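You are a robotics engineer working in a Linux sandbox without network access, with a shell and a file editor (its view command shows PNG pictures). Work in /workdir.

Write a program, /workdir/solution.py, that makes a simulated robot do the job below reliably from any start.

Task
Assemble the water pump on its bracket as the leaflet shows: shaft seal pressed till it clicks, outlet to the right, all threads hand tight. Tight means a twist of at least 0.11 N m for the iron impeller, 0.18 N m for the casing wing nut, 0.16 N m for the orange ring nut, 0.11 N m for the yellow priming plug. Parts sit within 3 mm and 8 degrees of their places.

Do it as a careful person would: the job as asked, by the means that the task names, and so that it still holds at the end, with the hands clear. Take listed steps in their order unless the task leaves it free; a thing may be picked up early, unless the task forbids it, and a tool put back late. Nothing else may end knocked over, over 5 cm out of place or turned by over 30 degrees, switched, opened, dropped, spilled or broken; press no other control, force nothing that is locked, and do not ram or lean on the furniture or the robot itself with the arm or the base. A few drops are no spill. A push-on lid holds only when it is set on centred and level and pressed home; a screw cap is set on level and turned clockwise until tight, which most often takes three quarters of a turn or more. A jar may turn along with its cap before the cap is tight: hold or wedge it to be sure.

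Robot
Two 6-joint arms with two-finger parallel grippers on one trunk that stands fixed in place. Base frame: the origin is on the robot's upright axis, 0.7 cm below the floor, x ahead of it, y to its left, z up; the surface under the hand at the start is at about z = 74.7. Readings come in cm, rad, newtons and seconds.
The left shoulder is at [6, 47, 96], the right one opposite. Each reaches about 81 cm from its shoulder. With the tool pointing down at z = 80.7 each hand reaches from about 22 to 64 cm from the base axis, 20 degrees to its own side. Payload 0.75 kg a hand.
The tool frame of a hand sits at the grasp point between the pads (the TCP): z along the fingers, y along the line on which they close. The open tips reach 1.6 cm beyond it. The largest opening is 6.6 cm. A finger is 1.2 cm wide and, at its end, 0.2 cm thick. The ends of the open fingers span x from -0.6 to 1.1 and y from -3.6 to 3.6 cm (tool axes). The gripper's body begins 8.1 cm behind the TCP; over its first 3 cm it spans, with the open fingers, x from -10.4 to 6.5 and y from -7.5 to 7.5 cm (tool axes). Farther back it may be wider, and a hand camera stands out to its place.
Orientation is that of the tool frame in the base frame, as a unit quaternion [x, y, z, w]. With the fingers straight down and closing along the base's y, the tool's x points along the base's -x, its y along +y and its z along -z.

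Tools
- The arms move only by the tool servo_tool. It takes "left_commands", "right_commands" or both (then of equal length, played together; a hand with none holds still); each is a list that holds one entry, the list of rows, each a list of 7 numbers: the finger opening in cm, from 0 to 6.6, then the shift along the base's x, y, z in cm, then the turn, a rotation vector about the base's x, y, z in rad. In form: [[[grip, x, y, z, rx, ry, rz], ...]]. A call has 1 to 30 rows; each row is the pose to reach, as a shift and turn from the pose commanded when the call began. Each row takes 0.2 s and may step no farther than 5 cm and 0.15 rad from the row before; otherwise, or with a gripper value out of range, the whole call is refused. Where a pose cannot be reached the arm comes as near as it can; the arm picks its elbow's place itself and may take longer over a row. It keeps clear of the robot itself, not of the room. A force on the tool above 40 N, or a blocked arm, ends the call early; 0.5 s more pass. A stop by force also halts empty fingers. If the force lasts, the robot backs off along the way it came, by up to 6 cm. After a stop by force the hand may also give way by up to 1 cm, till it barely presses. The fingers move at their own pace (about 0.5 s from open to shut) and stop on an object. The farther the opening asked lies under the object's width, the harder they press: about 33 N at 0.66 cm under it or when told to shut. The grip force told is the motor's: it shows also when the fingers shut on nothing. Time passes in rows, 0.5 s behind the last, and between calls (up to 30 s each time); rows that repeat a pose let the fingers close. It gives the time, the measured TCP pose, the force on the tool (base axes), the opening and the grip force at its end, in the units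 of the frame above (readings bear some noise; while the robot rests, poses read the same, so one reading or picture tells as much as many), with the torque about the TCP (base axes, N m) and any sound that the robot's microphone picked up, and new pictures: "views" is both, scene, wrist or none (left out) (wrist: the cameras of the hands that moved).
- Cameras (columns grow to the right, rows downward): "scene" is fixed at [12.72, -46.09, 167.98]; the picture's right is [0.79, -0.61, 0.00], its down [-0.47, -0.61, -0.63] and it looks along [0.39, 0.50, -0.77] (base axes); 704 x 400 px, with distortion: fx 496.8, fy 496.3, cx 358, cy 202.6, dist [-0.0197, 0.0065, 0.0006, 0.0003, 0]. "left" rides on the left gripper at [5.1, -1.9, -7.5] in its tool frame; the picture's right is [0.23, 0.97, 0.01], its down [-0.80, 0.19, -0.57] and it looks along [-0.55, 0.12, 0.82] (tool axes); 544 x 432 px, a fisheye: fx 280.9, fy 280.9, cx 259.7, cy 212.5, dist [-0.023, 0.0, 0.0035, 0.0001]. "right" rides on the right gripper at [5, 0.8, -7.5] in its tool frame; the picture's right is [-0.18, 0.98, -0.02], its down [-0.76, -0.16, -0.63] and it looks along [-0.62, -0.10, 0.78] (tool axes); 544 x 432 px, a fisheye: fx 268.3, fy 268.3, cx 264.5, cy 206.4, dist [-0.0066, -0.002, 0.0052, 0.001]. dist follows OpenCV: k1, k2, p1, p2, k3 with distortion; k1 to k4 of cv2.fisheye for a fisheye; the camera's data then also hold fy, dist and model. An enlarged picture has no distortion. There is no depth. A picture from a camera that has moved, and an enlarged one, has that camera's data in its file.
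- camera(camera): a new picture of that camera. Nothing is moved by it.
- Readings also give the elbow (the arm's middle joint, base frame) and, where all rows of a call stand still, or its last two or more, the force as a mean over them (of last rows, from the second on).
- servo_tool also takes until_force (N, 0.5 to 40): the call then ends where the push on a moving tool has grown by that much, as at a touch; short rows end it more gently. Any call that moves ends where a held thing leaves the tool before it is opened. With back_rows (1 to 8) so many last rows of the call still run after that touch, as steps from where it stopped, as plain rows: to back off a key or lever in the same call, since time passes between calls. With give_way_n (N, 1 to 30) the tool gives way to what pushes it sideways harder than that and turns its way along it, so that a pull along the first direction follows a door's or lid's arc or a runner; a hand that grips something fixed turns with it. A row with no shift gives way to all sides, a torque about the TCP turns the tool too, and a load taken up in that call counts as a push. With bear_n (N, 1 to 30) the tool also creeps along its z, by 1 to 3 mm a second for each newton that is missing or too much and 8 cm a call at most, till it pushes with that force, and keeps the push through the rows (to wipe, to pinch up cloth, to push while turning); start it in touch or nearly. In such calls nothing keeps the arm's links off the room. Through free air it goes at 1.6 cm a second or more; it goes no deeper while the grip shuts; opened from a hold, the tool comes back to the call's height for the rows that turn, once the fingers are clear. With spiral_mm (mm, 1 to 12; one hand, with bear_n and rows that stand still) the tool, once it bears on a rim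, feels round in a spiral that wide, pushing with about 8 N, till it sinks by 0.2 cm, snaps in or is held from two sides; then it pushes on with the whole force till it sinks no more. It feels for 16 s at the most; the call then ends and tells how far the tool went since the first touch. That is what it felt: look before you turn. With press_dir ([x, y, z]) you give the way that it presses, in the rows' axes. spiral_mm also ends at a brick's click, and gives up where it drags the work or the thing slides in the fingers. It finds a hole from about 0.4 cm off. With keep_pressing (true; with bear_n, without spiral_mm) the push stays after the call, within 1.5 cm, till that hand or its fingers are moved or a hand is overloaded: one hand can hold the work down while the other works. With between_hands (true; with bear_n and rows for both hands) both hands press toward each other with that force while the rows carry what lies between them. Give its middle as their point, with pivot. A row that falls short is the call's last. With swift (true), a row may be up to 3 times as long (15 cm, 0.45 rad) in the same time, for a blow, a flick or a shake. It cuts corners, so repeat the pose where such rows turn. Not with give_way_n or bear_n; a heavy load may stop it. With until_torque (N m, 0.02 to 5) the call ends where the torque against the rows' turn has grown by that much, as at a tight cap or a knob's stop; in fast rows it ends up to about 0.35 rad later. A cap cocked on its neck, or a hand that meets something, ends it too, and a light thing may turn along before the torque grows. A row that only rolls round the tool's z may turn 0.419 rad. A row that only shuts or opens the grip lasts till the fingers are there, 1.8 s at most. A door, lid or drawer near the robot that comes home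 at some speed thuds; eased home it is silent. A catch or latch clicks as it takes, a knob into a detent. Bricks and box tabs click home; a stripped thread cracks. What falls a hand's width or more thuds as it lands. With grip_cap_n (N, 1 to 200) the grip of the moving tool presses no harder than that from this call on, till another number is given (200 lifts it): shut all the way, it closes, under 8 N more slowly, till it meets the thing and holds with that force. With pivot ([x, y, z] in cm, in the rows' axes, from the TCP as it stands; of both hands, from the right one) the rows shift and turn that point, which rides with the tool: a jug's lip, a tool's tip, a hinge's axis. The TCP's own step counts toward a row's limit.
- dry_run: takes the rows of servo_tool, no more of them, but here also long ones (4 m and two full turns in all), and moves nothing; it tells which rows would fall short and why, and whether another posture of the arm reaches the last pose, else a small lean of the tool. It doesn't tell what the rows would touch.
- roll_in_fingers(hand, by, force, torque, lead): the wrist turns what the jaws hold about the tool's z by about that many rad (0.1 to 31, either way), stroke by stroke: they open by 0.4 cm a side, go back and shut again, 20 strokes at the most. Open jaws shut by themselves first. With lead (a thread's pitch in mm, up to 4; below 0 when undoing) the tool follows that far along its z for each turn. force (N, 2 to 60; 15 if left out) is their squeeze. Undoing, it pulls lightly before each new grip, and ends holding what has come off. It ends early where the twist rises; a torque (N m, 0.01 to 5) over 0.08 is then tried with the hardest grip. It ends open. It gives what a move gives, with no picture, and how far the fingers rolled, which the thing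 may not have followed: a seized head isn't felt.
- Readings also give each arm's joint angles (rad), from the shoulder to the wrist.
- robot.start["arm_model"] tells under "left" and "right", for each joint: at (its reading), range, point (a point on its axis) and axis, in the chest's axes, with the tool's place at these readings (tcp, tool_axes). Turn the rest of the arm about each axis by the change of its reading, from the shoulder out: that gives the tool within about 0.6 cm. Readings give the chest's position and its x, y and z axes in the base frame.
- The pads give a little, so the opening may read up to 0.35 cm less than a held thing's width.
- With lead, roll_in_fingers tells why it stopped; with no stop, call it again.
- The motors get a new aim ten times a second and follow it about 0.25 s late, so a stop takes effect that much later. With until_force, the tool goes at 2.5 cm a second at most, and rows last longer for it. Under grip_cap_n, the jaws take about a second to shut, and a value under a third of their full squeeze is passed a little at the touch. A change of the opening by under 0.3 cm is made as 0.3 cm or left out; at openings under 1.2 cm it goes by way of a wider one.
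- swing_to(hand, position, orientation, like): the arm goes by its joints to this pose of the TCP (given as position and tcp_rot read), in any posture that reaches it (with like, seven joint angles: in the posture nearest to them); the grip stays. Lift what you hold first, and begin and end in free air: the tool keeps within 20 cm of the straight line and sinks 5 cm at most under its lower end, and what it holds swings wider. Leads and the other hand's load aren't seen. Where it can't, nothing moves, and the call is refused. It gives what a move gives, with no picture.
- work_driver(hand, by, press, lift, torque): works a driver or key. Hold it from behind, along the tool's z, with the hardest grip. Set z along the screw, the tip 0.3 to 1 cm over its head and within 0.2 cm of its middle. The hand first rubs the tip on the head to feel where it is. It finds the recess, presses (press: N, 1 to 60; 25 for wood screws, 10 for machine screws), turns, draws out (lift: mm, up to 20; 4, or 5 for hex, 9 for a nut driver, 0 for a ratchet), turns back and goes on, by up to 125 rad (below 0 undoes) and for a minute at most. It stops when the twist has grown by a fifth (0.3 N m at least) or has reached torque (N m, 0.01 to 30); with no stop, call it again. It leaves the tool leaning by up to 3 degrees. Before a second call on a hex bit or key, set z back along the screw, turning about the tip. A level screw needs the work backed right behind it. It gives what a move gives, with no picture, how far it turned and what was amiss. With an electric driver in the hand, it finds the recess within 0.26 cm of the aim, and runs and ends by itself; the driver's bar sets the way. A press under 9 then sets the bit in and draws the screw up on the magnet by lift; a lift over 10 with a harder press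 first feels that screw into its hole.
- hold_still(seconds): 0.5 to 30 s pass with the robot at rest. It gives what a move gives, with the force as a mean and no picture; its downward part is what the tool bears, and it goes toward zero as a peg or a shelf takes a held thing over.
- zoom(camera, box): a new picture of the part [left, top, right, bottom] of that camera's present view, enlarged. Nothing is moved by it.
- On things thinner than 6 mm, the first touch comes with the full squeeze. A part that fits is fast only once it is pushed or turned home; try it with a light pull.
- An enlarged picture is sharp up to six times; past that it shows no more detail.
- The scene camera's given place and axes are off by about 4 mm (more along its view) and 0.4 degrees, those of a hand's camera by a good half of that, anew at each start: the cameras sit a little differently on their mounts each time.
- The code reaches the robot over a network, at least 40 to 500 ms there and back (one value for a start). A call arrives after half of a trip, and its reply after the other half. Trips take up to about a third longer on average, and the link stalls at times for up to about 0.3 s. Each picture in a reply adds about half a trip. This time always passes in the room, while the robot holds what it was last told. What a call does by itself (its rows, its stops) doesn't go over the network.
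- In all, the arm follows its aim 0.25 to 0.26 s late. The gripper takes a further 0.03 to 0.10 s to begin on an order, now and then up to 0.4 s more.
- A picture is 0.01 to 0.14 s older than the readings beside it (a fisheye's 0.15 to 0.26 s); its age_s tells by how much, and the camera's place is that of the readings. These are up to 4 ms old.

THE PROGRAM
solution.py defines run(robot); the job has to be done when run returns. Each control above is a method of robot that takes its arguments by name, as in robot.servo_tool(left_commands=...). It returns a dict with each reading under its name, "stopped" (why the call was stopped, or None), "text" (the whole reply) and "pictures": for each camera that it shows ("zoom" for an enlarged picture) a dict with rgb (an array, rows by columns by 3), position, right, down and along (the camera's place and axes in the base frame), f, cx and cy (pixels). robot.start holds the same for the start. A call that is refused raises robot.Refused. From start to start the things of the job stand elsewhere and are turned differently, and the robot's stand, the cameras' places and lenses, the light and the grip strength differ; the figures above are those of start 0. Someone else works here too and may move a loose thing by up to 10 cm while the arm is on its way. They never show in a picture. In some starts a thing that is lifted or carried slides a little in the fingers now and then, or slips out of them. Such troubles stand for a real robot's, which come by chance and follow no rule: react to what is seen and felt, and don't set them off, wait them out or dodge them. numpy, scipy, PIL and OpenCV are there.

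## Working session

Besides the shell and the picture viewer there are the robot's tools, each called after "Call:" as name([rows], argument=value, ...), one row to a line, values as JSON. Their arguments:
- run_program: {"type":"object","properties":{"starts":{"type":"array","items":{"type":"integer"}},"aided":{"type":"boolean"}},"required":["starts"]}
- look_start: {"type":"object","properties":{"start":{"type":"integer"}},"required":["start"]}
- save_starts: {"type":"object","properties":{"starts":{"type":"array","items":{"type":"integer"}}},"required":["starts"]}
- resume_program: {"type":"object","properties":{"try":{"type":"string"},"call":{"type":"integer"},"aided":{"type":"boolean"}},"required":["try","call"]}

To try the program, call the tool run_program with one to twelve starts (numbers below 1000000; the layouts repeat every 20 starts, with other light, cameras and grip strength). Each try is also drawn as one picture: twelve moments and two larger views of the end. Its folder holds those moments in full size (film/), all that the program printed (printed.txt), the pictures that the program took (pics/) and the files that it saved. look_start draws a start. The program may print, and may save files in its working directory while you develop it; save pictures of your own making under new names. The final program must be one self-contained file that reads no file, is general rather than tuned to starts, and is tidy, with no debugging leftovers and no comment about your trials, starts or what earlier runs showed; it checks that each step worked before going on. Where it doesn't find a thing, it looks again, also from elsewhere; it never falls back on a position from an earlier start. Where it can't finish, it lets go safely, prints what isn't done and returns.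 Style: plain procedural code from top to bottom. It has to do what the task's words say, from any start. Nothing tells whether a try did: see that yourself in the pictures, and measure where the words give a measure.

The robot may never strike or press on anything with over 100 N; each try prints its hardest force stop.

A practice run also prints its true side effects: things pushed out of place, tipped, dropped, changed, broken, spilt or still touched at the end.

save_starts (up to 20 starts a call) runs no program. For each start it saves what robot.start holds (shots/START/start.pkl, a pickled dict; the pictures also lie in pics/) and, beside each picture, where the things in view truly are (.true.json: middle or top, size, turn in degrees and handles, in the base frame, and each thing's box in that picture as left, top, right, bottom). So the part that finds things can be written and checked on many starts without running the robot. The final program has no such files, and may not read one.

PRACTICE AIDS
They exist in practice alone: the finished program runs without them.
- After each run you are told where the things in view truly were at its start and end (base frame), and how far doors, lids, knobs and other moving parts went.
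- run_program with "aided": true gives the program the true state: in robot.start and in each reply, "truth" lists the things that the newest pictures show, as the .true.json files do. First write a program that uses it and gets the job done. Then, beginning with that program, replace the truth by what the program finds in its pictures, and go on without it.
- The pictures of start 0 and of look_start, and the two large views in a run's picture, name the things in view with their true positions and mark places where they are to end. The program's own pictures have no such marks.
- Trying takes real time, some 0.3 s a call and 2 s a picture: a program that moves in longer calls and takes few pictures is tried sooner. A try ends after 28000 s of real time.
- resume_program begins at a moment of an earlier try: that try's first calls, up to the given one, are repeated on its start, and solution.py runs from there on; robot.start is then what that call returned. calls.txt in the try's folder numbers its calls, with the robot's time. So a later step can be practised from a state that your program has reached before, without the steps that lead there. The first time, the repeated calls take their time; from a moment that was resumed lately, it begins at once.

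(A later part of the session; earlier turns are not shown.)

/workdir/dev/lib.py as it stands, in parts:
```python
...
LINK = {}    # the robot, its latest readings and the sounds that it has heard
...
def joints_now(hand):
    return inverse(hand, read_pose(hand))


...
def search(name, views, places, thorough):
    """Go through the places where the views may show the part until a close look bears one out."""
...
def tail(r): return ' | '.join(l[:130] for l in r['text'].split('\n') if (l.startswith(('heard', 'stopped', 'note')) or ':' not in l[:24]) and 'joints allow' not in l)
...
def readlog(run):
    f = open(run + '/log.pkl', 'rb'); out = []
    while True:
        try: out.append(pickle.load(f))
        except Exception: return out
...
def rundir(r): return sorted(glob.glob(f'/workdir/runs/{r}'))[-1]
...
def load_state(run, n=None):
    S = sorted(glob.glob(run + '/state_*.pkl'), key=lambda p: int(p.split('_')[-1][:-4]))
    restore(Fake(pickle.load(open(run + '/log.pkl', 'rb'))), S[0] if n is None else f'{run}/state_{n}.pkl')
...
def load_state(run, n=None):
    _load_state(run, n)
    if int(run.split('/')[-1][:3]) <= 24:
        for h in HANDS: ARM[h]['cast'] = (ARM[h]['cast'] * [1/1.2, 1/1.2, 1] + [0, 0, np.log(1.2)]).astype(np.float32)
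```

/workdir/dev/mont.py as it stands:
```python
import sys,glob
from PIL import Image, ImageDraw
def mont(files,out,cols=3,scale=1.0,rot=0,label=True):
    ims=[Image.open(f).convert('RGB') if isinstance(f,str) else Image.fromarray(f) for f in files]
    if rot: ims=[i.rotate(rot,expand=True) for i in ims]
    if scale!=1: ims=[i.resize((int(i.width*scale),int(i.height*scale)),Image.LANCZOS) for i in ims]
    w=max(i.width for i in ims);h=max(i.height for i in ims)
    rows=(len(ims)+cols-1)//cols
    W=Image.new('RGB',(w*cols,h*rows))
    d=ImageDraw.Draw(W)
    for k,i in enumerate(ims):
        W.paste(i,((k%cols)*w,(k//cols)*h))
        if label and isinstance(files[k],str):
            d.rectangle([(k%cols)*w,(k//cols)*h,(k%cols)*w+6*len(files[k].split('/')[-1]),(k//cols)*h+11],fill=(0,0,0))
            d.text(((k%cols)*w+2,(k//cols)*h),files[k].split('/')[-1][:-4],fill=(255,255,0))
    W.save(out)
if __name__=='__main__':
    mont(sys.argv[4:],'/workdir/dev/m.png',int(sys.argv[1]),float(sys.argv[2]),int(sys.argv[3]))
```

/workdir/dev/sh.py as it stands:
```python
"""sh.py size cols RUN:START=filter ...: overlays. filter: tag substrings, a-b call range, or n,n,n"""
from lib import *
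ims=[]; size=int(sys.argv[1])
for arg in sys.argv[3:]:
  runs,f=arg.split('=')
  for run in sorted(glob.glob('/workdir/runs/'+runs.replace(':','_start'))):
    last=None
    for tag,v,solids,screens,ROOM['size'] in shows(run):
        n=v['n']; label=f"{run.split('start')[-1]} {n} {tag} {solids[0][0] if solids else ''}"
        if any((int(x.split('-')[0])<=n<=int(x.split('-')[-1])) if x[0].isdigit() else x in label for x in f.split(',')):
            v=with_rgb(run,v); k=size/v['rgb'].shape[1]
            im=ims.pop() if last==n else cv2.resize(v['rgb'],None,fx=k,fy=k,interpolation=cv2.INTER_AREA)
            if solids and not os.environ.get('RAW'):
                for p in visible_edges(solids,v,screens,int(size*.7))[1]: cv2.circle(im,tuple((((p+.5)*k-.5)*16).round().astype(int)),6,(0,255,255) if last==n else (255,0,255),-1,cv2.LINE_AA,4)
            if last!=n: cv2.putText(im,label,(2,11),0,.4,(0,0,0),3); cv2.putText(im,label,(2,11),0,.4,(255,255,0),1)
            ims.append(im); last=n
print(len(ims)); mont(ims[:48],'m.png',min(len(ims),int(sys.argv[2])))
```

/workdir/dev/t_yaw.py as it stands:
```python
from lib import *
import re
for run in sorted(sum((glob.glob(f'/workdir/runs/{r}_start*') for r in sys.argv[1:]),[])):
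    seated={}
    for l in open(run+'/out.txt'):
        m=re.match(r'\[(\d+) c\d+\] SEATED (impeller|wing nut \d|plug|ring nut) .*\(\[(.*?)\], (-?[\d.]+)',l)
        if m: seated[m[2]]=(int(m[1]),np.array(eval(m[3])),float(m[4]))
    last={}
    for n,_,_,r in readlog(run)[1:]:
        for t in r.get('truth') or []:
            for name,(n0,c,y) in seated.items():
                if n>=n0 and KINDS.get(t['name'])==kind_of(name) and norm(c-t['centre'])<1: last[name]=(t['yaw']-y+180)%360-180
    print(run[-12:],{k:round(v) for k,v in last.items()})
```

```bash
cd /workdir/dev; cat > t.py <<'E'
from lib import *
run=rundir('035_start297')
load_state(run,1550)
start,*L=readlog(run)
for n,nm,a,r in L:
    if 1551<=n<=1577 and 'left_position' in r and nm=='servo_tool':
        LINK['readings']=r
        print(n, np.array(r['left_joint angles']), joints_now('left'), np.array(a.get('left_commands',[[[0]]]))[0,-1])
E
python3 t.py
cat > t2.py <<'E'
from lib import *
# calls with large rotations while low
for run in sorted(glob.glob('/workdir/runs/0[23][5-9]_start*')):
    try: start,*L=readlog(run)
    except Exception: continue
    prev=start
    for n,nm,a,r in L:
        if nm=='servo_tool':
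            h='left' if 'left_commands' in a else 'right'
            if 'blocked' in r['text'] or 'at its end' in r['text']:
                print(run[-12:], n, h, np.array(prev[h+'_joint angles']), np.array(r[h+'_joint angles'])[4:], np.array(a[h+'_commands'])[0,-1,4:], prev[h+'_position'], tail(r)[:80])
        if 'left_position' in r: prev=r
E
python3 t2.py
```

```text
1551 [ 0.04 -0.46  0.    2.13 -0.09  1.36  0.04] [-0.04 -0.46  2.13  0.09  1.36 -0.04] [0]
1552 [0.69 1.11 0.   0.89 0.09 0.25 0.24] [-0.69  1.11  0.89 -0.08  0.25 -0.25] [  4.08  31.54 -47.84 -22.68  -0.53  -0.66  -0.4 ]
1554 [0.69 1.12 0.   0.89 0.12 0.23 0.21] [-0.69  1.12  0.89 -0.12  0.22 -0.21] [ 4.08 -0.25 -0.12 -0.52 -0.   -0.01 -0.01]
1555 [0.69 1.12 0.   0.91 0.11 0.19 0.2 ] [-0.69  1.12  0.91 -0.1   0.19 -0.21] [ 4.08 -0.17 -0.07 -0.27 -0.   -0.01 -0.  ]
1556 [0.69 1.11 0.   0.92 0.13 0.16 0.19] [-0.69  1.12  0.92 -0.13  0.17 -0.18] [ 4.08 -0.12 -0.06 -0.21 -0.01 -0.01  0.  ]
1557 [0.69 1.11 0.   0.93 0.13 0.13 0.21] [-0.7   1.12  0.93 -0.11  0.14 -0.22] [ 4.08 -0.17 -0.14 -0.16 -0.01 -0.01 -0.  ]
1558 [0.69 1.11 0.   0.95 0.14 0.1  0.2 ] [-0.7   1.11  0.95 -0.14  0.1  -0.2 ] [ 4.08 -0.32 -0.28  0.08  0.   -0.02 -0.01]
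1559 [0.7  1.1  0.   0.96 0.11 0.1  0.21] [-0.7   1.1   0.96 -0.08  0.1  -0.24] [ 4.08 -0.21 -0.36  1.02  0.02 -0.01 -0.02]
1560 [0.7  1.1  0.   0.96 0.1  0.08 0.21] [-0.7   1.1   0.96 -0.1   0.08 -0.21] [ 4.08 -0.24 -0.21 -0.17 -0.01 -0.01 -0.  ]
1561 [0.7  1.1  0.   0.98 0.14 0.05 0.19] [-0.7   1.1   0.98 -0.13  0.05 -0.2 ] [ 4.08 -0.26  0.03 -0.91 -0.   -0.   -0.  ]
1562 [0.7  1.1  0.   0.98 0.17 0.04 0.15] [-0.7   1.1   0.98 -0.16  0.04 -0.16] [ 4.08 -0.73 -0.21 -1.77  0.02  0.01 -0.01]
1563 [0.7  1.1  0.   0.98 0.17 0.02 0.16] [-0.7   1.1   0.98 -0.13  0.03 -0.21] [ 4.08 -0.62 -0.34 -0.93  0.01  0.   -0.01]
1565 [0.69 1.1  0.   0.97 0.22 0.06 0.12] [-0.69  1.1   0.97 -0.24  0.06 -0.09] [ 4.08  0.36 -0.54  2.47 -0.01 -0.01 -0.01]
1566 [0.7  1.09 0.   0.99 0.13 0.06 0.18] [-0.7   1.09  0.99 -0.1   0.06 -0.21] [ 4.08 -0.69 -0.22  0.1   0.02 -0.   -0.02]
1567 [0.7  1.09 0.   1.   0.21 0.03 0.11] [-0.7   1.09  1.   -0.16  0.03 -0.16] [ 4.08 -0.57 -0.46 -0.14 -0.01 -0.01 -0.  ]
1568 [0.7  1.09 0.   1.01 0.2  0.02 0.11] [-0.7   1.09  1.01 -0.34  0.02  0.03] [ 4.08 -0.66 -0.54 -0.13 -0.   -0.   -0.01]
1569 [0.69 1.08 0.   1.02 0.2  0.01 0.12] [-0.7   1.08  1.02 -0.19  0.01 -0.14] [ 4.08 -0.7  -0.53 -0.12 -0.01  0.01 -0.01]
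1570 [0.7  1.08 0.   1.02 0.21 0.   0.12] [-0.7   1.08  1.02 -0.19  0.01 -0.15] [ 4.08 -0.72 -0.61 -0.12  0.   -0.   -0.01]
1571 [ 0.7   1.08  0.    1.02  0.23 -0.01  0.1 ] [-0.7   1.08  1.02  2.51  0.01 -2.84] [ 4.08 -0.96 -0.39 -1.47  0.02 -0.   -0.02]
1572 [ 0.69  1.08  0.    1.02  0.22 -0.01  0.1 ] [-0.69  1.08  1.02  2.79  0.01 -3.12] [5.11 0.   0.   0.   0.   0.   0.  ]
1573 [ 0.69  1.09  0.    1.06  0.45 -0.01  0.35] [-0.69  1.09  1.06  2.84  0.01  2.65] [ 5.11  4.47  2.52  4.7   1.73 -1.73 -1.48]
1574 [ 0.69  0.91  0.    0.96  2.34 -0.24  2.17] [-0.69  0.91  0.96  0.81  0.24  0.97] [ 5.11  3.87  1.66 16.39  1.88 -1.31 -1.11]
1575 [ 0.68  0.85  0.    0.96  2.72 -0.3   3.07] [-0.68  0.85  0.96  0.42  0.3   0.07] [  5.11 -14.07  30.63  10.25  -1.42   0.93   1.6 ]
1577 [ 0.56  0.92  0.    1.07  0.58  0.56 -0.94] [-0.57  0.92  1.07 -0.58  0.56  0.93] [  6.6   29.56 -40.84 -19.07  -0.36  -0.69  -1.05]
026_start204 1085 left [ 0.61  1.19  0.    0.42  0.62  1.36 -1.25] [ 0.58  1.43 -1.11] [0.04 0.06 1.96] [51.68, 1.43, 84.44] left hand out of reach, approached as far as the arm can: row 2 (row 2: joint 2 
026_start204 1097 left [ 0.61  1.1   0.    0.6   0.62  1.26 -1.3 ] [-0.14  1.47  0.31] [0.04 0.06 1.93] [51.6, 1.68, 84.65] left hand out of reach, approached as far as the arm can: row 14 (row 14: joint 
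026_start207 638 left [ 0.99  0.75  0.    1.71 -2.67  0.55 -3.06] [-2.67  0.57 -3.07] [ 0.01 -0.01  0.  ] [43.71, -2.11, 83.22] left hand out of reach, approached as far as the arm can: row 3 (row 3: joint 6 
035_start297 1573 left [ 0.69  1.08  0.    1.02  0.22 -0.01  0.1 ] [ 0.45 -0.01  0.35] [ 1.73 -1.73 -1.48] [61.63, 0.83, 79.37] stopped in row 10 (left hand): the arm was blocked (hand on something outside); 
035_start297 1575 left [ 0.69  0.91  0.    0.96  2.34 -0.24  2.17] [ 2.72 -0.3   3.07] [-1.42  0.93  1.6 ] [64.95, 3.01, 91.84] left hand out of reach, approached as far as the arm can: row 11 (row 11: joint 
```

```bash
cd /workdir/dev; cat t_tq2.py; python3 t_tq2.py 035; python3 t_yaw.py 035; cat > t2.py <<'E'
from lib import *
import re
for run in sorted(glob.glob('/workdir/runs/0[23][5-9]_start*')):
    if int(run.split('/')[-1][:3])<28: continue
    lines=open(run+'/out.txt').read().split('\n')
    for i,l in enumerate(lines):
        if '!!' in l and re.search(r'force|blocked',l) and 'torque grew' not in l:
            print(run[-12:], l[:140]); 
            for k in (2,1): print('       ', lines[i-k][:150])
E
python3 t2.py
```

```text
import re,glob,sys
for run in sorted(glob.glob(f'/workdir/runs/{sys.argv[1]}_start*')):
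    rows=[]; out=[]
    for l in open(run+'/out.txt'):
        if '] twist' in l: mz=float(l.split('Mz')[1].split()[0])
        if '] TORQUE' in l: w=l.split('TORQUE')[1].split(); rows.append((float(w[0]),float(w[3]),mz))
        if '] SEATED' in l and rows:
            out.append(l.split('SEATED')[1].split('[')[0].strip().replace('wing nut ','w')[:4]+f' n{len(rows)} h{rows[-1][1]*10:.1f} '+'/'.join(str(round(r[0]*100)) for r in rows[-3:])); rows=[]
    print(run[-3:],' | '.join(out))
281 impe n11 h0.3 9/3/32 | w1 n15 h1.5 1/5/35 | w2 n28 h0.5 -5/17/60 | w3 n15 h0.8 -4/2/59 | w1 n1 h0.0 28 | w2 n1 h0.6 28
283 impe n11 h0.5 -4/17/15 | w1 n16 h1.3 -4/25/49 | w2 n16 h-0.1 5/15/42 | w3 n15 h1.1 -6/3/52 | w1 n1 h1.3 31 | w2 n1 h-0.0 21 | plug n9 h-1.1 -7/0/64 | ring n7 h1.1 3/9/72
286 impe n30 h0.3 7/16/37 | w1 n21 h0.9 0/15/48 | w2 n17 h0.4 -9/22/69 | w3 n13 h-0.0 0/2/33 | w1 n1 h0.9 40 | w2 n2 h0.4 2/72 | plug n9 h-0.2 -1/0/76 | ring n9 h1.1 -2/15/44
288 impe n17 h0.1 2/-2/31 | w1 n20 h0.5 2/9/42 | w2 n39 h0.2 -9/7/32 | w3 n20 h0.4 -11/26/57 | w1 n5 h0.2 -7/-10/99 | w2 n2 h-0.6 14/37 | plug n11 h-1.0 -1/0/44 | ring n14 h0.8 27/4/37
290 impe n15 h0.2 -3/2/25 | w1 n22 h-0.9 -2/23/27 | w2 n19 h-0.3 -10/15/68 | w3 n14 h1.0 -7/14/50 | w1 n3 h1.3 0/27/15 | w2 n2 h0.1 7/54 | plug n10 h-0.4 -2/0/60 | ring n11 h0.5 -4/2/69
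291 impe n12 h0.8 7/11/40 | w1 n19 h1.3 -5/14/41 | w2 n27 h0.3 -11/-11/36 | w3 n18 h0.8 0/6/51 | w1 n1 h1.4 35 | w2 n1 h0.0 18 | plug n14 h-0.9 0/10/56 | ring n7 h1.3 0/1/67
293 impe n13 h0.3 4/1/38 | w1 n37 h0.4 -14/28/70 | w2 n27 h0.9 16/-12/49 | w3 n16 h0.8 -7/2/35 | w1 n2 h0.4 -2/38 | w2 n1 h0.4 57 | plug n13 h-0.2 8/-6/79 | ring n14 h1.0 11/27/79
295 impe n19 h-0.1 -2/16/15 | w1 n17 h1.0 1/-10/33 | w2 n29 h-0.8 -13/4/36 | w3 n18 h-0.0 -12/1/33 | w1 n1 h0.5 20 | w2 n1 h0.3 23 | plug n14 h0.8 11/-2/25 | ring n13 h0.8 0/4/81
297 impe n19 h0.4 -3/-1/30 | w1 n24 h1.2 -10/-21/47 | w2 n26 h0.0 0/20/27 | w3 n18 h0.9 -6/-6/96 | w1 n2 h0.6 10/11 | w2 n3 h-0.0 0/11/35 | ring n11 h0.9 2/-10/73
298 impe n11 h0.9 0/0/39 | w1 n20 h0.4 4/22/60 | w2 n15 h0.1 -9/14/36 | w3 n14 h0.5 1/4/58 | w1 n1 h0.9 48 | w2 n1 h0.6 17 | plug n9 h-1.2 -1/-1/77 | ring n9 h1.2 1/13/33
035_start281 {'impeller': 1, 'wing nut 3': 0, 'wing nut 1': 0, 'wing nut 2': 0}
035_start283 {'impeller': 0, 'wing nut 3': 0, 'wing nut 1': 0, 'wing nut 2': 1, 'plug': 0, 'ring nut': 0}
035_start286 {'impeller': 1, 'wing nut 3': 1, 'wing nut 1': 1, 'wing nut 2': 0, 'plug': 0, 'ring nut': 0}
035_start288 {'impeller': 0, 'wing nut 3': 0, 'wing nut 1': 0, 'wing nut 2': 0, 'plug': 0, 'ring nut': 0}
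035_start290 {'impeller': 0, 'wing nut 3': 0, 'wing nut 1': 0, 'wing nut 2': 0, 'plug': 0, 'ring nut': 0}
035_start291 {'impeller': 0, 'wing nut 3': 1, 'wing nut 1': 0, 'wing nut 2': 1, 'plug': 1, 'ring nut': 0}
035_start293 {'impeller': 0, 'wing nut 3': 1, 'wing nut 1': 1, 'wing nut 2': 0, 'plug': 0, 'ring nut': 0}
035_start295 {'impeller': 0, 'wing nut 3': 0, 'wing nut 1': 1, 'wing nut 2': 0, 'plug': 0, 'ring nut': 0}
035_start297 {'impeller': 0, 'wing nut 3': 0, 'wing nut 1': 0, 'wing nut 2': 0, 'ring nut': 0}
035_start298 {'impeller': 0, 'wing nut 3': 0, 'wing nut 1': 0, 'wing nut 2': 0, 'plug': 0, 'ring nut': 0}
028_start248 [1431 c160] !! stopped in row 5 (right hand): the force on the tool passed its limit at 40 N (the readings are from after the stop); the com
        [1428 c160] gap 0.00 3.36 25.90
        [1428 c160] SETBACK the fingers have missed the wing nut 3 
028_start248 [1463 c167] !! stopped in row 1 (right hand): the force on the tool passed its limit at 46 N (the readings are from after the stop); the com
        [1452 c167] plan wing nut 3 -0.55 ('right', False, array([53., 52.]), np.float64(1.3)) 34.26 checks 50
        [1455 c167] sight wing nut 3 [ 0.74 -0.89  1.    0.99 -0.64  0.33] 0.17
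028_start248 [1471 c168] !! stopped in row 1 (right hand): the force on the tool passed its limit at 43 N (the readings are from after the stop); the com
        [1463 c167] !! stopped in row 1 (right hand): the force on the tool passed its limit at 46 N (the readings are from after the stop); the commande
        [1464 c167] sight wing nut 3 [ 0.06  0.13 -0.19 -0.1   0.14 -0.28] 0.17
028_start248 [1500 c173] !! stopped in row 1 (right hand): the force on the tool passed its limit at 40 N (the readings are from after the stop); the com
        [1490 c173] plan wing nut 3 -0.55 ('right', False, array([52., 52.]), np.float64(1.3)) 32.10 checks 50
        [1493 c173] sight wing nut 3 [ 0.9  -0.53  0.68  0.94  0.2  -0.5 ] 0.17
028_start248 [1508 c173] !! stopped in row 1 (right hand): the force on the tool passed its limit at 51 N (the readings are from after the stop); the com
        [1500 c173] !! stopped in row 1 (right hand): the force on the tool passed its limit at 40 N (the readings are from after the stop); the commande
        [1502 c173] sight wing nut 3 [ 0.22 -0.08 -0.18  0.05  0.5   0.14] 0.17
028_start248 [1532 c178] !! stopped in row 1 (right hand): the force on the tool passed its limit at 43 N (the readings are from after the stop); the com
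        [1521 c177] plan wing nut 3 -0.55 ('right', False, array([45., 46.]), np.float64(1.2)) 31.50 checks 35
        [1524 c178] sight wing nut 3 [ 1.67 -1.21  0.5   1.63  0.59  0.23] 0.18
028_start248 [1541 c178] !! stopped in row 1 (right hand): the force on the tool passed its limit at 42 N (the readings are from after the stop); the com
        [1532 c178] !! stopped in row 1 (right hand): the force on the tool passed its limit at 43 N (the readings are from after the stop); the commande
        [1533 c178] sight wing nut 3 [ 0.05  0.16 -0.18 -0.38  0.28 -0.54] 0.16
028_start251 [344 c108] !! stopped in row 7 (left hand): the force on the tool passed its limit at 40 N (the readings are from after the stop); the comma
        [342 c108] gap 1.89 1.96 27.10
        [342 c108] way out [ 2.77 -2.14 -0.  ]
028_start251 [2019 c246] !! stopped in row 8 (left hand): the force on the tool passed its limit at 40 N (the readings are from after the stop); the comm
        [2017 c246] at grip [-0.46  0.32 -0.83] 8.30
        [2018 c246] gap 0.40 0.51 27.10
028_start252 [1283 c144] !! stopped in row 2 (right hand): the force on the tool passed its limit at 40 N (the readings are from after the stop); the com
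        [1278 c144] TORQUE -0.03 -0.00 height 0.10 tilt 0 yaw -49 ([54.3, -3.5, 82.4], -49.0, 0)
        [1281 c144] regrip [ 0.5  -0.61 -0.35] [ 0.07 -0.18 -0.24] 0.99 1.65
028_start256 [2772 c237] !! stopped in row 3 (right hand): the force on the tool passed its limit at 40 N (the readings are from after the stop); the com
        [2770 c237] regrip [ 0.99  0.43 -0.43] [ 1.12  0.34 -0.14] 5.04 5.10
        [2771 c237] !! stopped in row 5 (right hand): the torque grew by the amount asked; the commanded pose is now the measured one
028_start256 [2782 c238] !! stopped in row 3 (right hand): the force on the tool passed its limit at 40 N (the readings are from after the stop); the com
        [2780 c238] regrip [ 0.43  0.67 -1.87] [ 0.74  0.69 -1.87] 5.04 5.10
        [2781 c238] !! stopped in row 4 (right hand): the torque grew by the amount asked; the commanded pose is now the measured one
028_start258 [1857 c202] !! stopped in row 1 (right hand): the force on the tool passed its limit at 40 N (the readings are from after the stop); the com
        [1852 c202] watch [ 0.  -0.1 -0.  -0.  -0.  -0. ] 0.06 sway [-0.7  0.1 -0.1] off [ 0.6 -0.3  0.3 -1.2 -0.2 11.8]
        [1854 c202] aligned [ 0.   0.2 -1.9]
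028_start258 [1983 c205] !! stopped in row 1 (right hand): the force on the tool passed its limit at 40 N (the readings are from after the stop); the com
        [1972 c205] watch [ 0.1 -0.2 -0.1  0.7 -0.1  0.1] 0.07 sway [-0.5  0.2 -0.4] off [ 0.4 -0.4  0.  -0.2 -0.1  8.5]
        [1976 c205] watch [ 0.1 -0.4 -0.1  0.2  0.  -0.1] 0.08 sway [-0.6  0.1 -0. ] off [ 0.  -0.  -0.4 -0.4 -0.9 12.1]
029_start264 [275 c85] !! stopped in row 7 (right hand): the force on the tool passed its limit at 40 N (the readings are from after the stop); the comma
        [272 c85] press 32  [50.7, -4.82, 79.13] [15.0, 14.1, -13.0]
        [274 c85] SETBACK the seal has not clicked 
029_start265 [883 c113] !! stopped in row 3 (right hand): the force on the tool passed its limit at 40 N (the readings are from after the stop); the comm
        [881 c113] regrip [ 0.26  0.5  -0.08] [0.26 1.33 0.72] 1.08 1.20
        [882 c113] !! stopped in row 10 (right hand): the torque grew by the amount asked; the commanded pose is now the measured one
029_start267 [1538 c190] !! stopped in row 1 (right hand): the force on the tool passed its limit at 40 N (the readings are from after the stop); the com
        [1536 c190] !! stopped in row 20 (right hand): the torque grew by the amount asked; the commanded pose is now the measured one
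        [1537 c190] twist right 103 lean 0 err [-0.3 -0.1 53.6 -1.1  3.   0. ] Fz -9.40 Mz 0.43 gap 1.07 1.10
029_start269 [593 c100] !! stopped in row 1 (right hand): the force on the tool passed its limit at 40 N (the readings are from after the stop); the comm
        [589 c100] gasket 1.40 [0.1  0.11 0.16] ([51.0, -4.2, 78.5], -117.0, 11)
        [592 c100] gasket 0.90 [-0.24  0.17  0.63] ([51.0, -4.2, 78.3], -117.0, 5)
029_start269 [1253 c151] !! stopped in row 8 (right hand): the force on the tool passed its limit at 40 N (the readings are from after the stop); the com
        [1250 c151] twist right 90 lean 23 err [ 0.1 -0.7  0.8  1.6  0.6  2.6] Fz 6.00 Mz 0.14 gap 2.66 2.66
        [1252 c151] TORQUE 0.03 -0.00 height 0.15 tilt 0 yaw 70 ([55.1, -7.7, 83.0], 69.0, 0)
029_start273 [543 c265] !! stopped in row 5 (right hand): the force on the tool passed its limit at 40 N (the readings are from after the stop); the comm
        [540 c265] gap 0.65 0.60 33.10
        [540 c265] way out [-1.07  0.73 -0.  ]
029_start273 [721 c345] !! stopped in row 6 (right hand): the force on the tool passed its limit at 40 N (the readings are from after the stop); the comm
        [718 c345] at grip [1.07 0.05 0.34] 4.70
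        [719 c345] gap 0.61 0.60 32.80
029_start277 [221 c72] !! stopped in row 1 (left hand): the force on the tool passed its limit at 40 N (the readings are from after the stop); the comman
        [196 c72] sight plug [ 0.07 -0.6   1.77 -1.17 -0.65  1.19] 0.17
        [200 c72] sight plug [-0.33 -0.34  0.22  0.13  0.13  0.11] 0.17
029_start277 [616 c92] !! stopped in row 17 (right hand): the force on the tool passed its limit at 40 N (the readings are from after the stop); the comm
        [614 c91] down [ 0.3 -0.2 -0. ] [-8.8, -9.3, 4.2] ([52.4, -2.7, 79.0], -20.0, 1)
        [615 c92] watch [ -8.1  30.1   3.4 -14.1   0.1  -4.1] -0.24 sway [-0.1  0.1 -0.2] off [-11.6  29.3  -0.1   8.6   7.5   9.2]
029_start277 [618 c92] !! stopped in row 1 (right hand): the force on the tool passed its limit at 55 N (the readings are from after the stop); the comma
        [615 c92] watch [ -8.1  30.1   3.4 -14.1   0.1  -4.1] -0.24 sway [-0.1  0.1 -0.2] off [-11.6  29.3  -0.1   8.6   7.5   9.2]
        [616 c92] !! stopped in row 17 (right hand): the force on the tool passed its limit at 40 N (the readings are from after the stop); the command
029_start277 [620 c92] !! stopped in row 7 (right hand): the force on the tool passed its limit at 40 N (the readings are from after the stop); the comma
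        [619 c92] SETBACK the shim is not seen in the fingers 
        [619 c92] SETBACK SKIPPED shim
035_start288 [2256 c175] !! stopped in row 3 (left hand): the force on the tool passed its limit at 40 N (the readings are from after the stop); the comm
        [2254 c175] regrip [-0.09  0.24 -1.33] [ 0.16  0.48 -1.17] 5.07 5.18
        [2255 c175] !! stopped in row 4 (left hand): the torque grew by the amount asked; the commanded pose is now the measured one
035_start290 [1007 c168] !! stopped in row 1 (right hand): the force on the tool passed its limit at 40 N (the readings are from after the stop); the com
        [997 c168] sight wing nut 3 [-0.11 -0.54 -1.06  1.09  0.29 -0.41] 0.25
        [1005 c168] sight wing nut 3 [ 0.41  0.09  0.33  0.46 -1.45  0.11] 0.24
035_start290 [1033 c168] !! stopped in row 1 (right hand): the force on the tool passed its limit at 40 N (the readings are from after the stop); the com
        [1005 c168] sight wing nut 3 [ 0.41  0.09  0.33  0.46 -1.45  0.11] 0.24
        [1007 c168] !! stopped in row 1 (right hand): the force on the tool passed its limit at 40 N (the readings are from after the stop); the commande
035_start291 [369 c78] !! stopped in row 7 (left hand): the force on the tool passed its limit at 40 N (the readings are from after the stop); the comman
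        [367 c78] gap 1.89 1.95 32.80
        [367 c78] way out [ 2.38 -1.83 -0.  ]
035_start295 [1348 c133] !! stopped in row 1 (right hand): the force on the tool passed its limit at 68 N (the readings are from after the stop); the com
        [1346 c133] regrip [ 0.64 -0.49 -1.46] [-0.63  1.02 -3.27] 0.94 2.17
        [1347 c133] twist right 50 lean 47 err [-1.5 -0.6  1.1  0.8 -1.3  6.6] Fz 11.40 Mz 0.49 gap 0.94 0.75
035_start297 [1399 c129] !! stopped in row 5 (right hand): the force on the tool passed its limit at 40 N (the readings are from after the stop); the com
        [1394 c129] TORQUE -0.06 -0.00 height 0.12 tilt 1 yaw -161 ([47.3, -5.0, 83.0], 20.0, 0)
        [1398 c129] regrip [0.3  0.56 2.63] [ 1.72 -0.01  7.62] 1.36 1.16
035_start297 [1573 c154] !! stopped in row 10 (left hand): the arm was blocked (hand on something outside); the commanded pose is now the measured one
        [1564 c154] sight plug [-1.   -0.95  0.23 -1.45 -0.13  0.19] 0.16
        [1571 c154] SETBACK something bars the way to the plug 
```

```bash
cd /workdir/dev; cat > t2.py <<'E'
import glob,re,numpy as np
R=[]
for run in sorted(glob.glob('/workdir/runs/0[23][589]_start*')):
    if int(run.split('/')[-1][:3])<28: continue
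    for l in open(run+'/out.txt'):
        if '] regrip' in l:
            g,w=map(float,l.split()[-2:]); R.append((g,w))
R=np.array(R)
for lo,hi in ((1.1,1.3),(1.6,1.75),(2.15,2.32),(2.48,2.67),(2.68,2.95)):
    m=(R[:,1]>lo)&(R[:,1]<hi); print(lo,hi,m.sum(),np.histogram(R[m,0],[0,.5,.7,.8,.9,.95,1,1.05,1.1,1.3,1.6,2,3])[0])
E
python3 t2.py; ./lg 035:286 'washer|plug|SETBACK' | tail -50
```

```text
1.1 1.3 997 [  1   1   0   0   3  30 162 388 398  14   0   0]
1.6 1.75 165 [ 0  0  0  0  0  8 42 73 37  3  1  1]
2.15 2.32 47 [ 0  0  0  0  1  0  7  4  6  2  0 27]
2.48 2.67 8 [0 0 0 0 0 0 2 3 0 0 0 3]
2.68 2.95 673 [  0   0   0   0   0   7   8   9   3   2   0 644]
== 035_start286
175 inspect washer [47.96 -29.57 1.54] tilt 21.57 .04
181 inspect plug [33.64 -29.58 .89] tilt 90.07 .17
1547 STATE washer mount
1547 plan washer .00 ('right', True, ([16., 6.]), (2.2)) .32 
1549 sight washer [1.33 .13 .09 .22 .29 -.62] -.01
1555 sight washer [-1.11 .66 .25 .06 -.23 -.3 ] .00
1586 SEATED washer [-.1 -2.1 0 .4 .4 .5] ([49.4, -12.9, 81.1], 119.0, 0)
1586 STATE plug mount
1586 plan plug .00 ('right', True, ([21., 69.]), (.5)) 6.76 
1588 sight plug [-2.04 2.19 -.2 1.12 -1.66 .12] .17
1592 sight plug [-.24 .82 .19 -.2 .11 .35] .16
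1606 washer [.21 -.8 -.61]
1613 SETBACK the washer has shifted 
1627 inspect plug [36.58 10.47 -.14] tilt .40 .16
1630 inspect washer [49.5 -13.15 8.23] tilt .23 .04
1630 STATE plug mount
1630 plan plug .00 ('right', True, ([28., 29.]), (.5)) 2.33 
1632 sight plug [-.01 -.59 2.39 -.41 -.27 .37] .15
1643 sight plug [-.01 .17 .29 -.07 -.11 .44] .13
1668 washer [.03 -1.43 .86]
1673 washer [.06 -1.31 .75]
1697 sight washer [7.61 4.83 .02 -.72 .45 .01] -.26
1697 SETBACK the washer has shifted 
1714 inspect plug [36.62 10.74 -.17] tilt .11 .25
1717 inspect washer [49.45 -13.08 8.19] tilt .24 .02
1717 STATE plug mount
1717 plan plug .00 ('right', True, ([29., 29.]), (.5)) 2.70 
1719 sight plug [.07 -.01 -1.26 -.4 -.53 .59] .16
1724 sight plug [-.28 -.09 -1.11 .27 .18 .5 ] .14
1743 washer [-1.42 .57 .31]
1748 washer [-1.55 .53 .33]
1845 SEATED plug [-.9 -.6 0 -.1 .2 -.3] ([49.3, -12.9, 81.7], -57.0, 0)
```

```bash
cd /workdir/dev; ./lg 035:286 '.' 1596-1770 170; python3 sh.py 300 6 035:286=1600-1700
```

```text
== 035_start286
1600 at grip [.35 .05 .18] 4.10
1601 gap .36 .50 33.40
1603 watch [.2 .5 .7 -.1 0 .1] .15 -.05
1605 watch [5.2 .1 1.7 .3 -.1 -.5] .12 sway [-.5 -.5 -.7] off [-.9 .2 -5.8 -2.5 -3.6 23.3]
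1606 washer [.21 -.8 -.61]
1612 watch [-.1 -1.1 -.3 -.4 -.1 .5] .10 sway [-.4 -.3 -.8] off [1. .4 .2 .2 -.4 15.3]
1613 SETBACK the washer has shifted 
1627 inspect plug [36.58 10.47 -.14] tilt .40 .16
1630 inspect washer [49.5 -13.15 8.23] tilt .23 .04
1630 STATE plug mount
1630 plan plug .00 ('right', True, ([28., 29.]), (.5)) 2.33 
1632 sight plug [-.01 -.59 2.39 -.41 -.27 .37] .15
1643 sight plug [-.01 .17 .29 -.07 -.11 .44] .13
1662 at grip [-.94 -.27 .35] 4.60
1663 gap .36 .50 33.10
1665 watch [.4 1.3 .9 -.8 -.7 1.4] .17 -.06
1667 watch [-.1 -.3 -.4 -.1 -.1 .1] .21 sway [-.7 -.4 -.3] off [-.1 .4 1. 0 -1.2 25.3]
1668 washer [.03 -1.43 .86]
1672 watch [0 .7 .4 .3 0 -.1] .20 sway [-.8 -.7 -.4] off [-.6 .2 -.1 -1.1 -.2 14.7]
1673 washer [.06 -1.31 .75]
1681 aligned [-.1 .2 -2.2]
1695 wiggle .63 [-.88 .54 -3.41] [-.15 .48 -3.44] 8.30
1695 down [-.1 .5 -9.8] [4.5, 2.9, 8.3] ([49.3, -13.2, 82.7], -93.0, 1)
1696 watch [.5 -1.5 -.5 -.4 -.1 -.4] .17 sway [-1.1 -.5 -.2] off [1.3 -1. .4 .7 -.6 10.2]
1697 sight washer [7.61 4.83 .02 -.72 .45 .01] -.26
1697 SETBACK the washer has shifted 
1714 inspect plug [36.62 10.74 -.17] tilt .11 .25
1717 inspect washer [49.45 -13.08 8.19] tilt .24 .02
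1717 STATE plug mount
1717 plan plug .00 ('right', True, ([29., 29.]), (.5)) 2.70 
1719 sight plug [.07 -.01 -1.26 -.4 -.53 .59] .16
1724 sight plug [-.28 -.09 -1.11 .27 .18 .5 ] .14
1737 at grip [.03 -.02 .13] 5.00
1738 gap .36 .50 33.10
1740 watch [.4 .8 .1 -.4 .2 .6] .12 -.06
1742 watch [0 0 .5 -.1 0 .5] .16 sway [-.3 .4 -.4] off [.2 .5 -.3 .9 -.1 25.9]
1743 washer [-1.42 .57 .31]
1747 watch [-.1 .5 -.2 .4 .2 -.8] .16 sway [-.5 .2 -.3] off [.1 .5 .5 -2.9 1.2 15. ]
1748 washer [-1.55 .53 .33]
1754 aligned [-.3 -.2 -2.4]
1766 wiggle .63 [.82 -.55 -2.71] [.46 .36 1.61] 1.70
1768 down [.1 .2 -3.7] [.2, 1.2, 8.3] ([49.3, -13.0, 82.1], -168.0, 0)
1769 watch [.5 -.6 -.4 -1.2 -.3 1.3] .17 sway [-.5 .1 -.1] off [-.5 -1. .3 1.8 0 3. ]
1769 strokes [30 180] least [-5. 180]
1770 twist right 75 lean 29 err [-.6 -.3 .9 .5 -1.7 1. ] Fz 5.40 Mz .18 gap .36 .36
16
```

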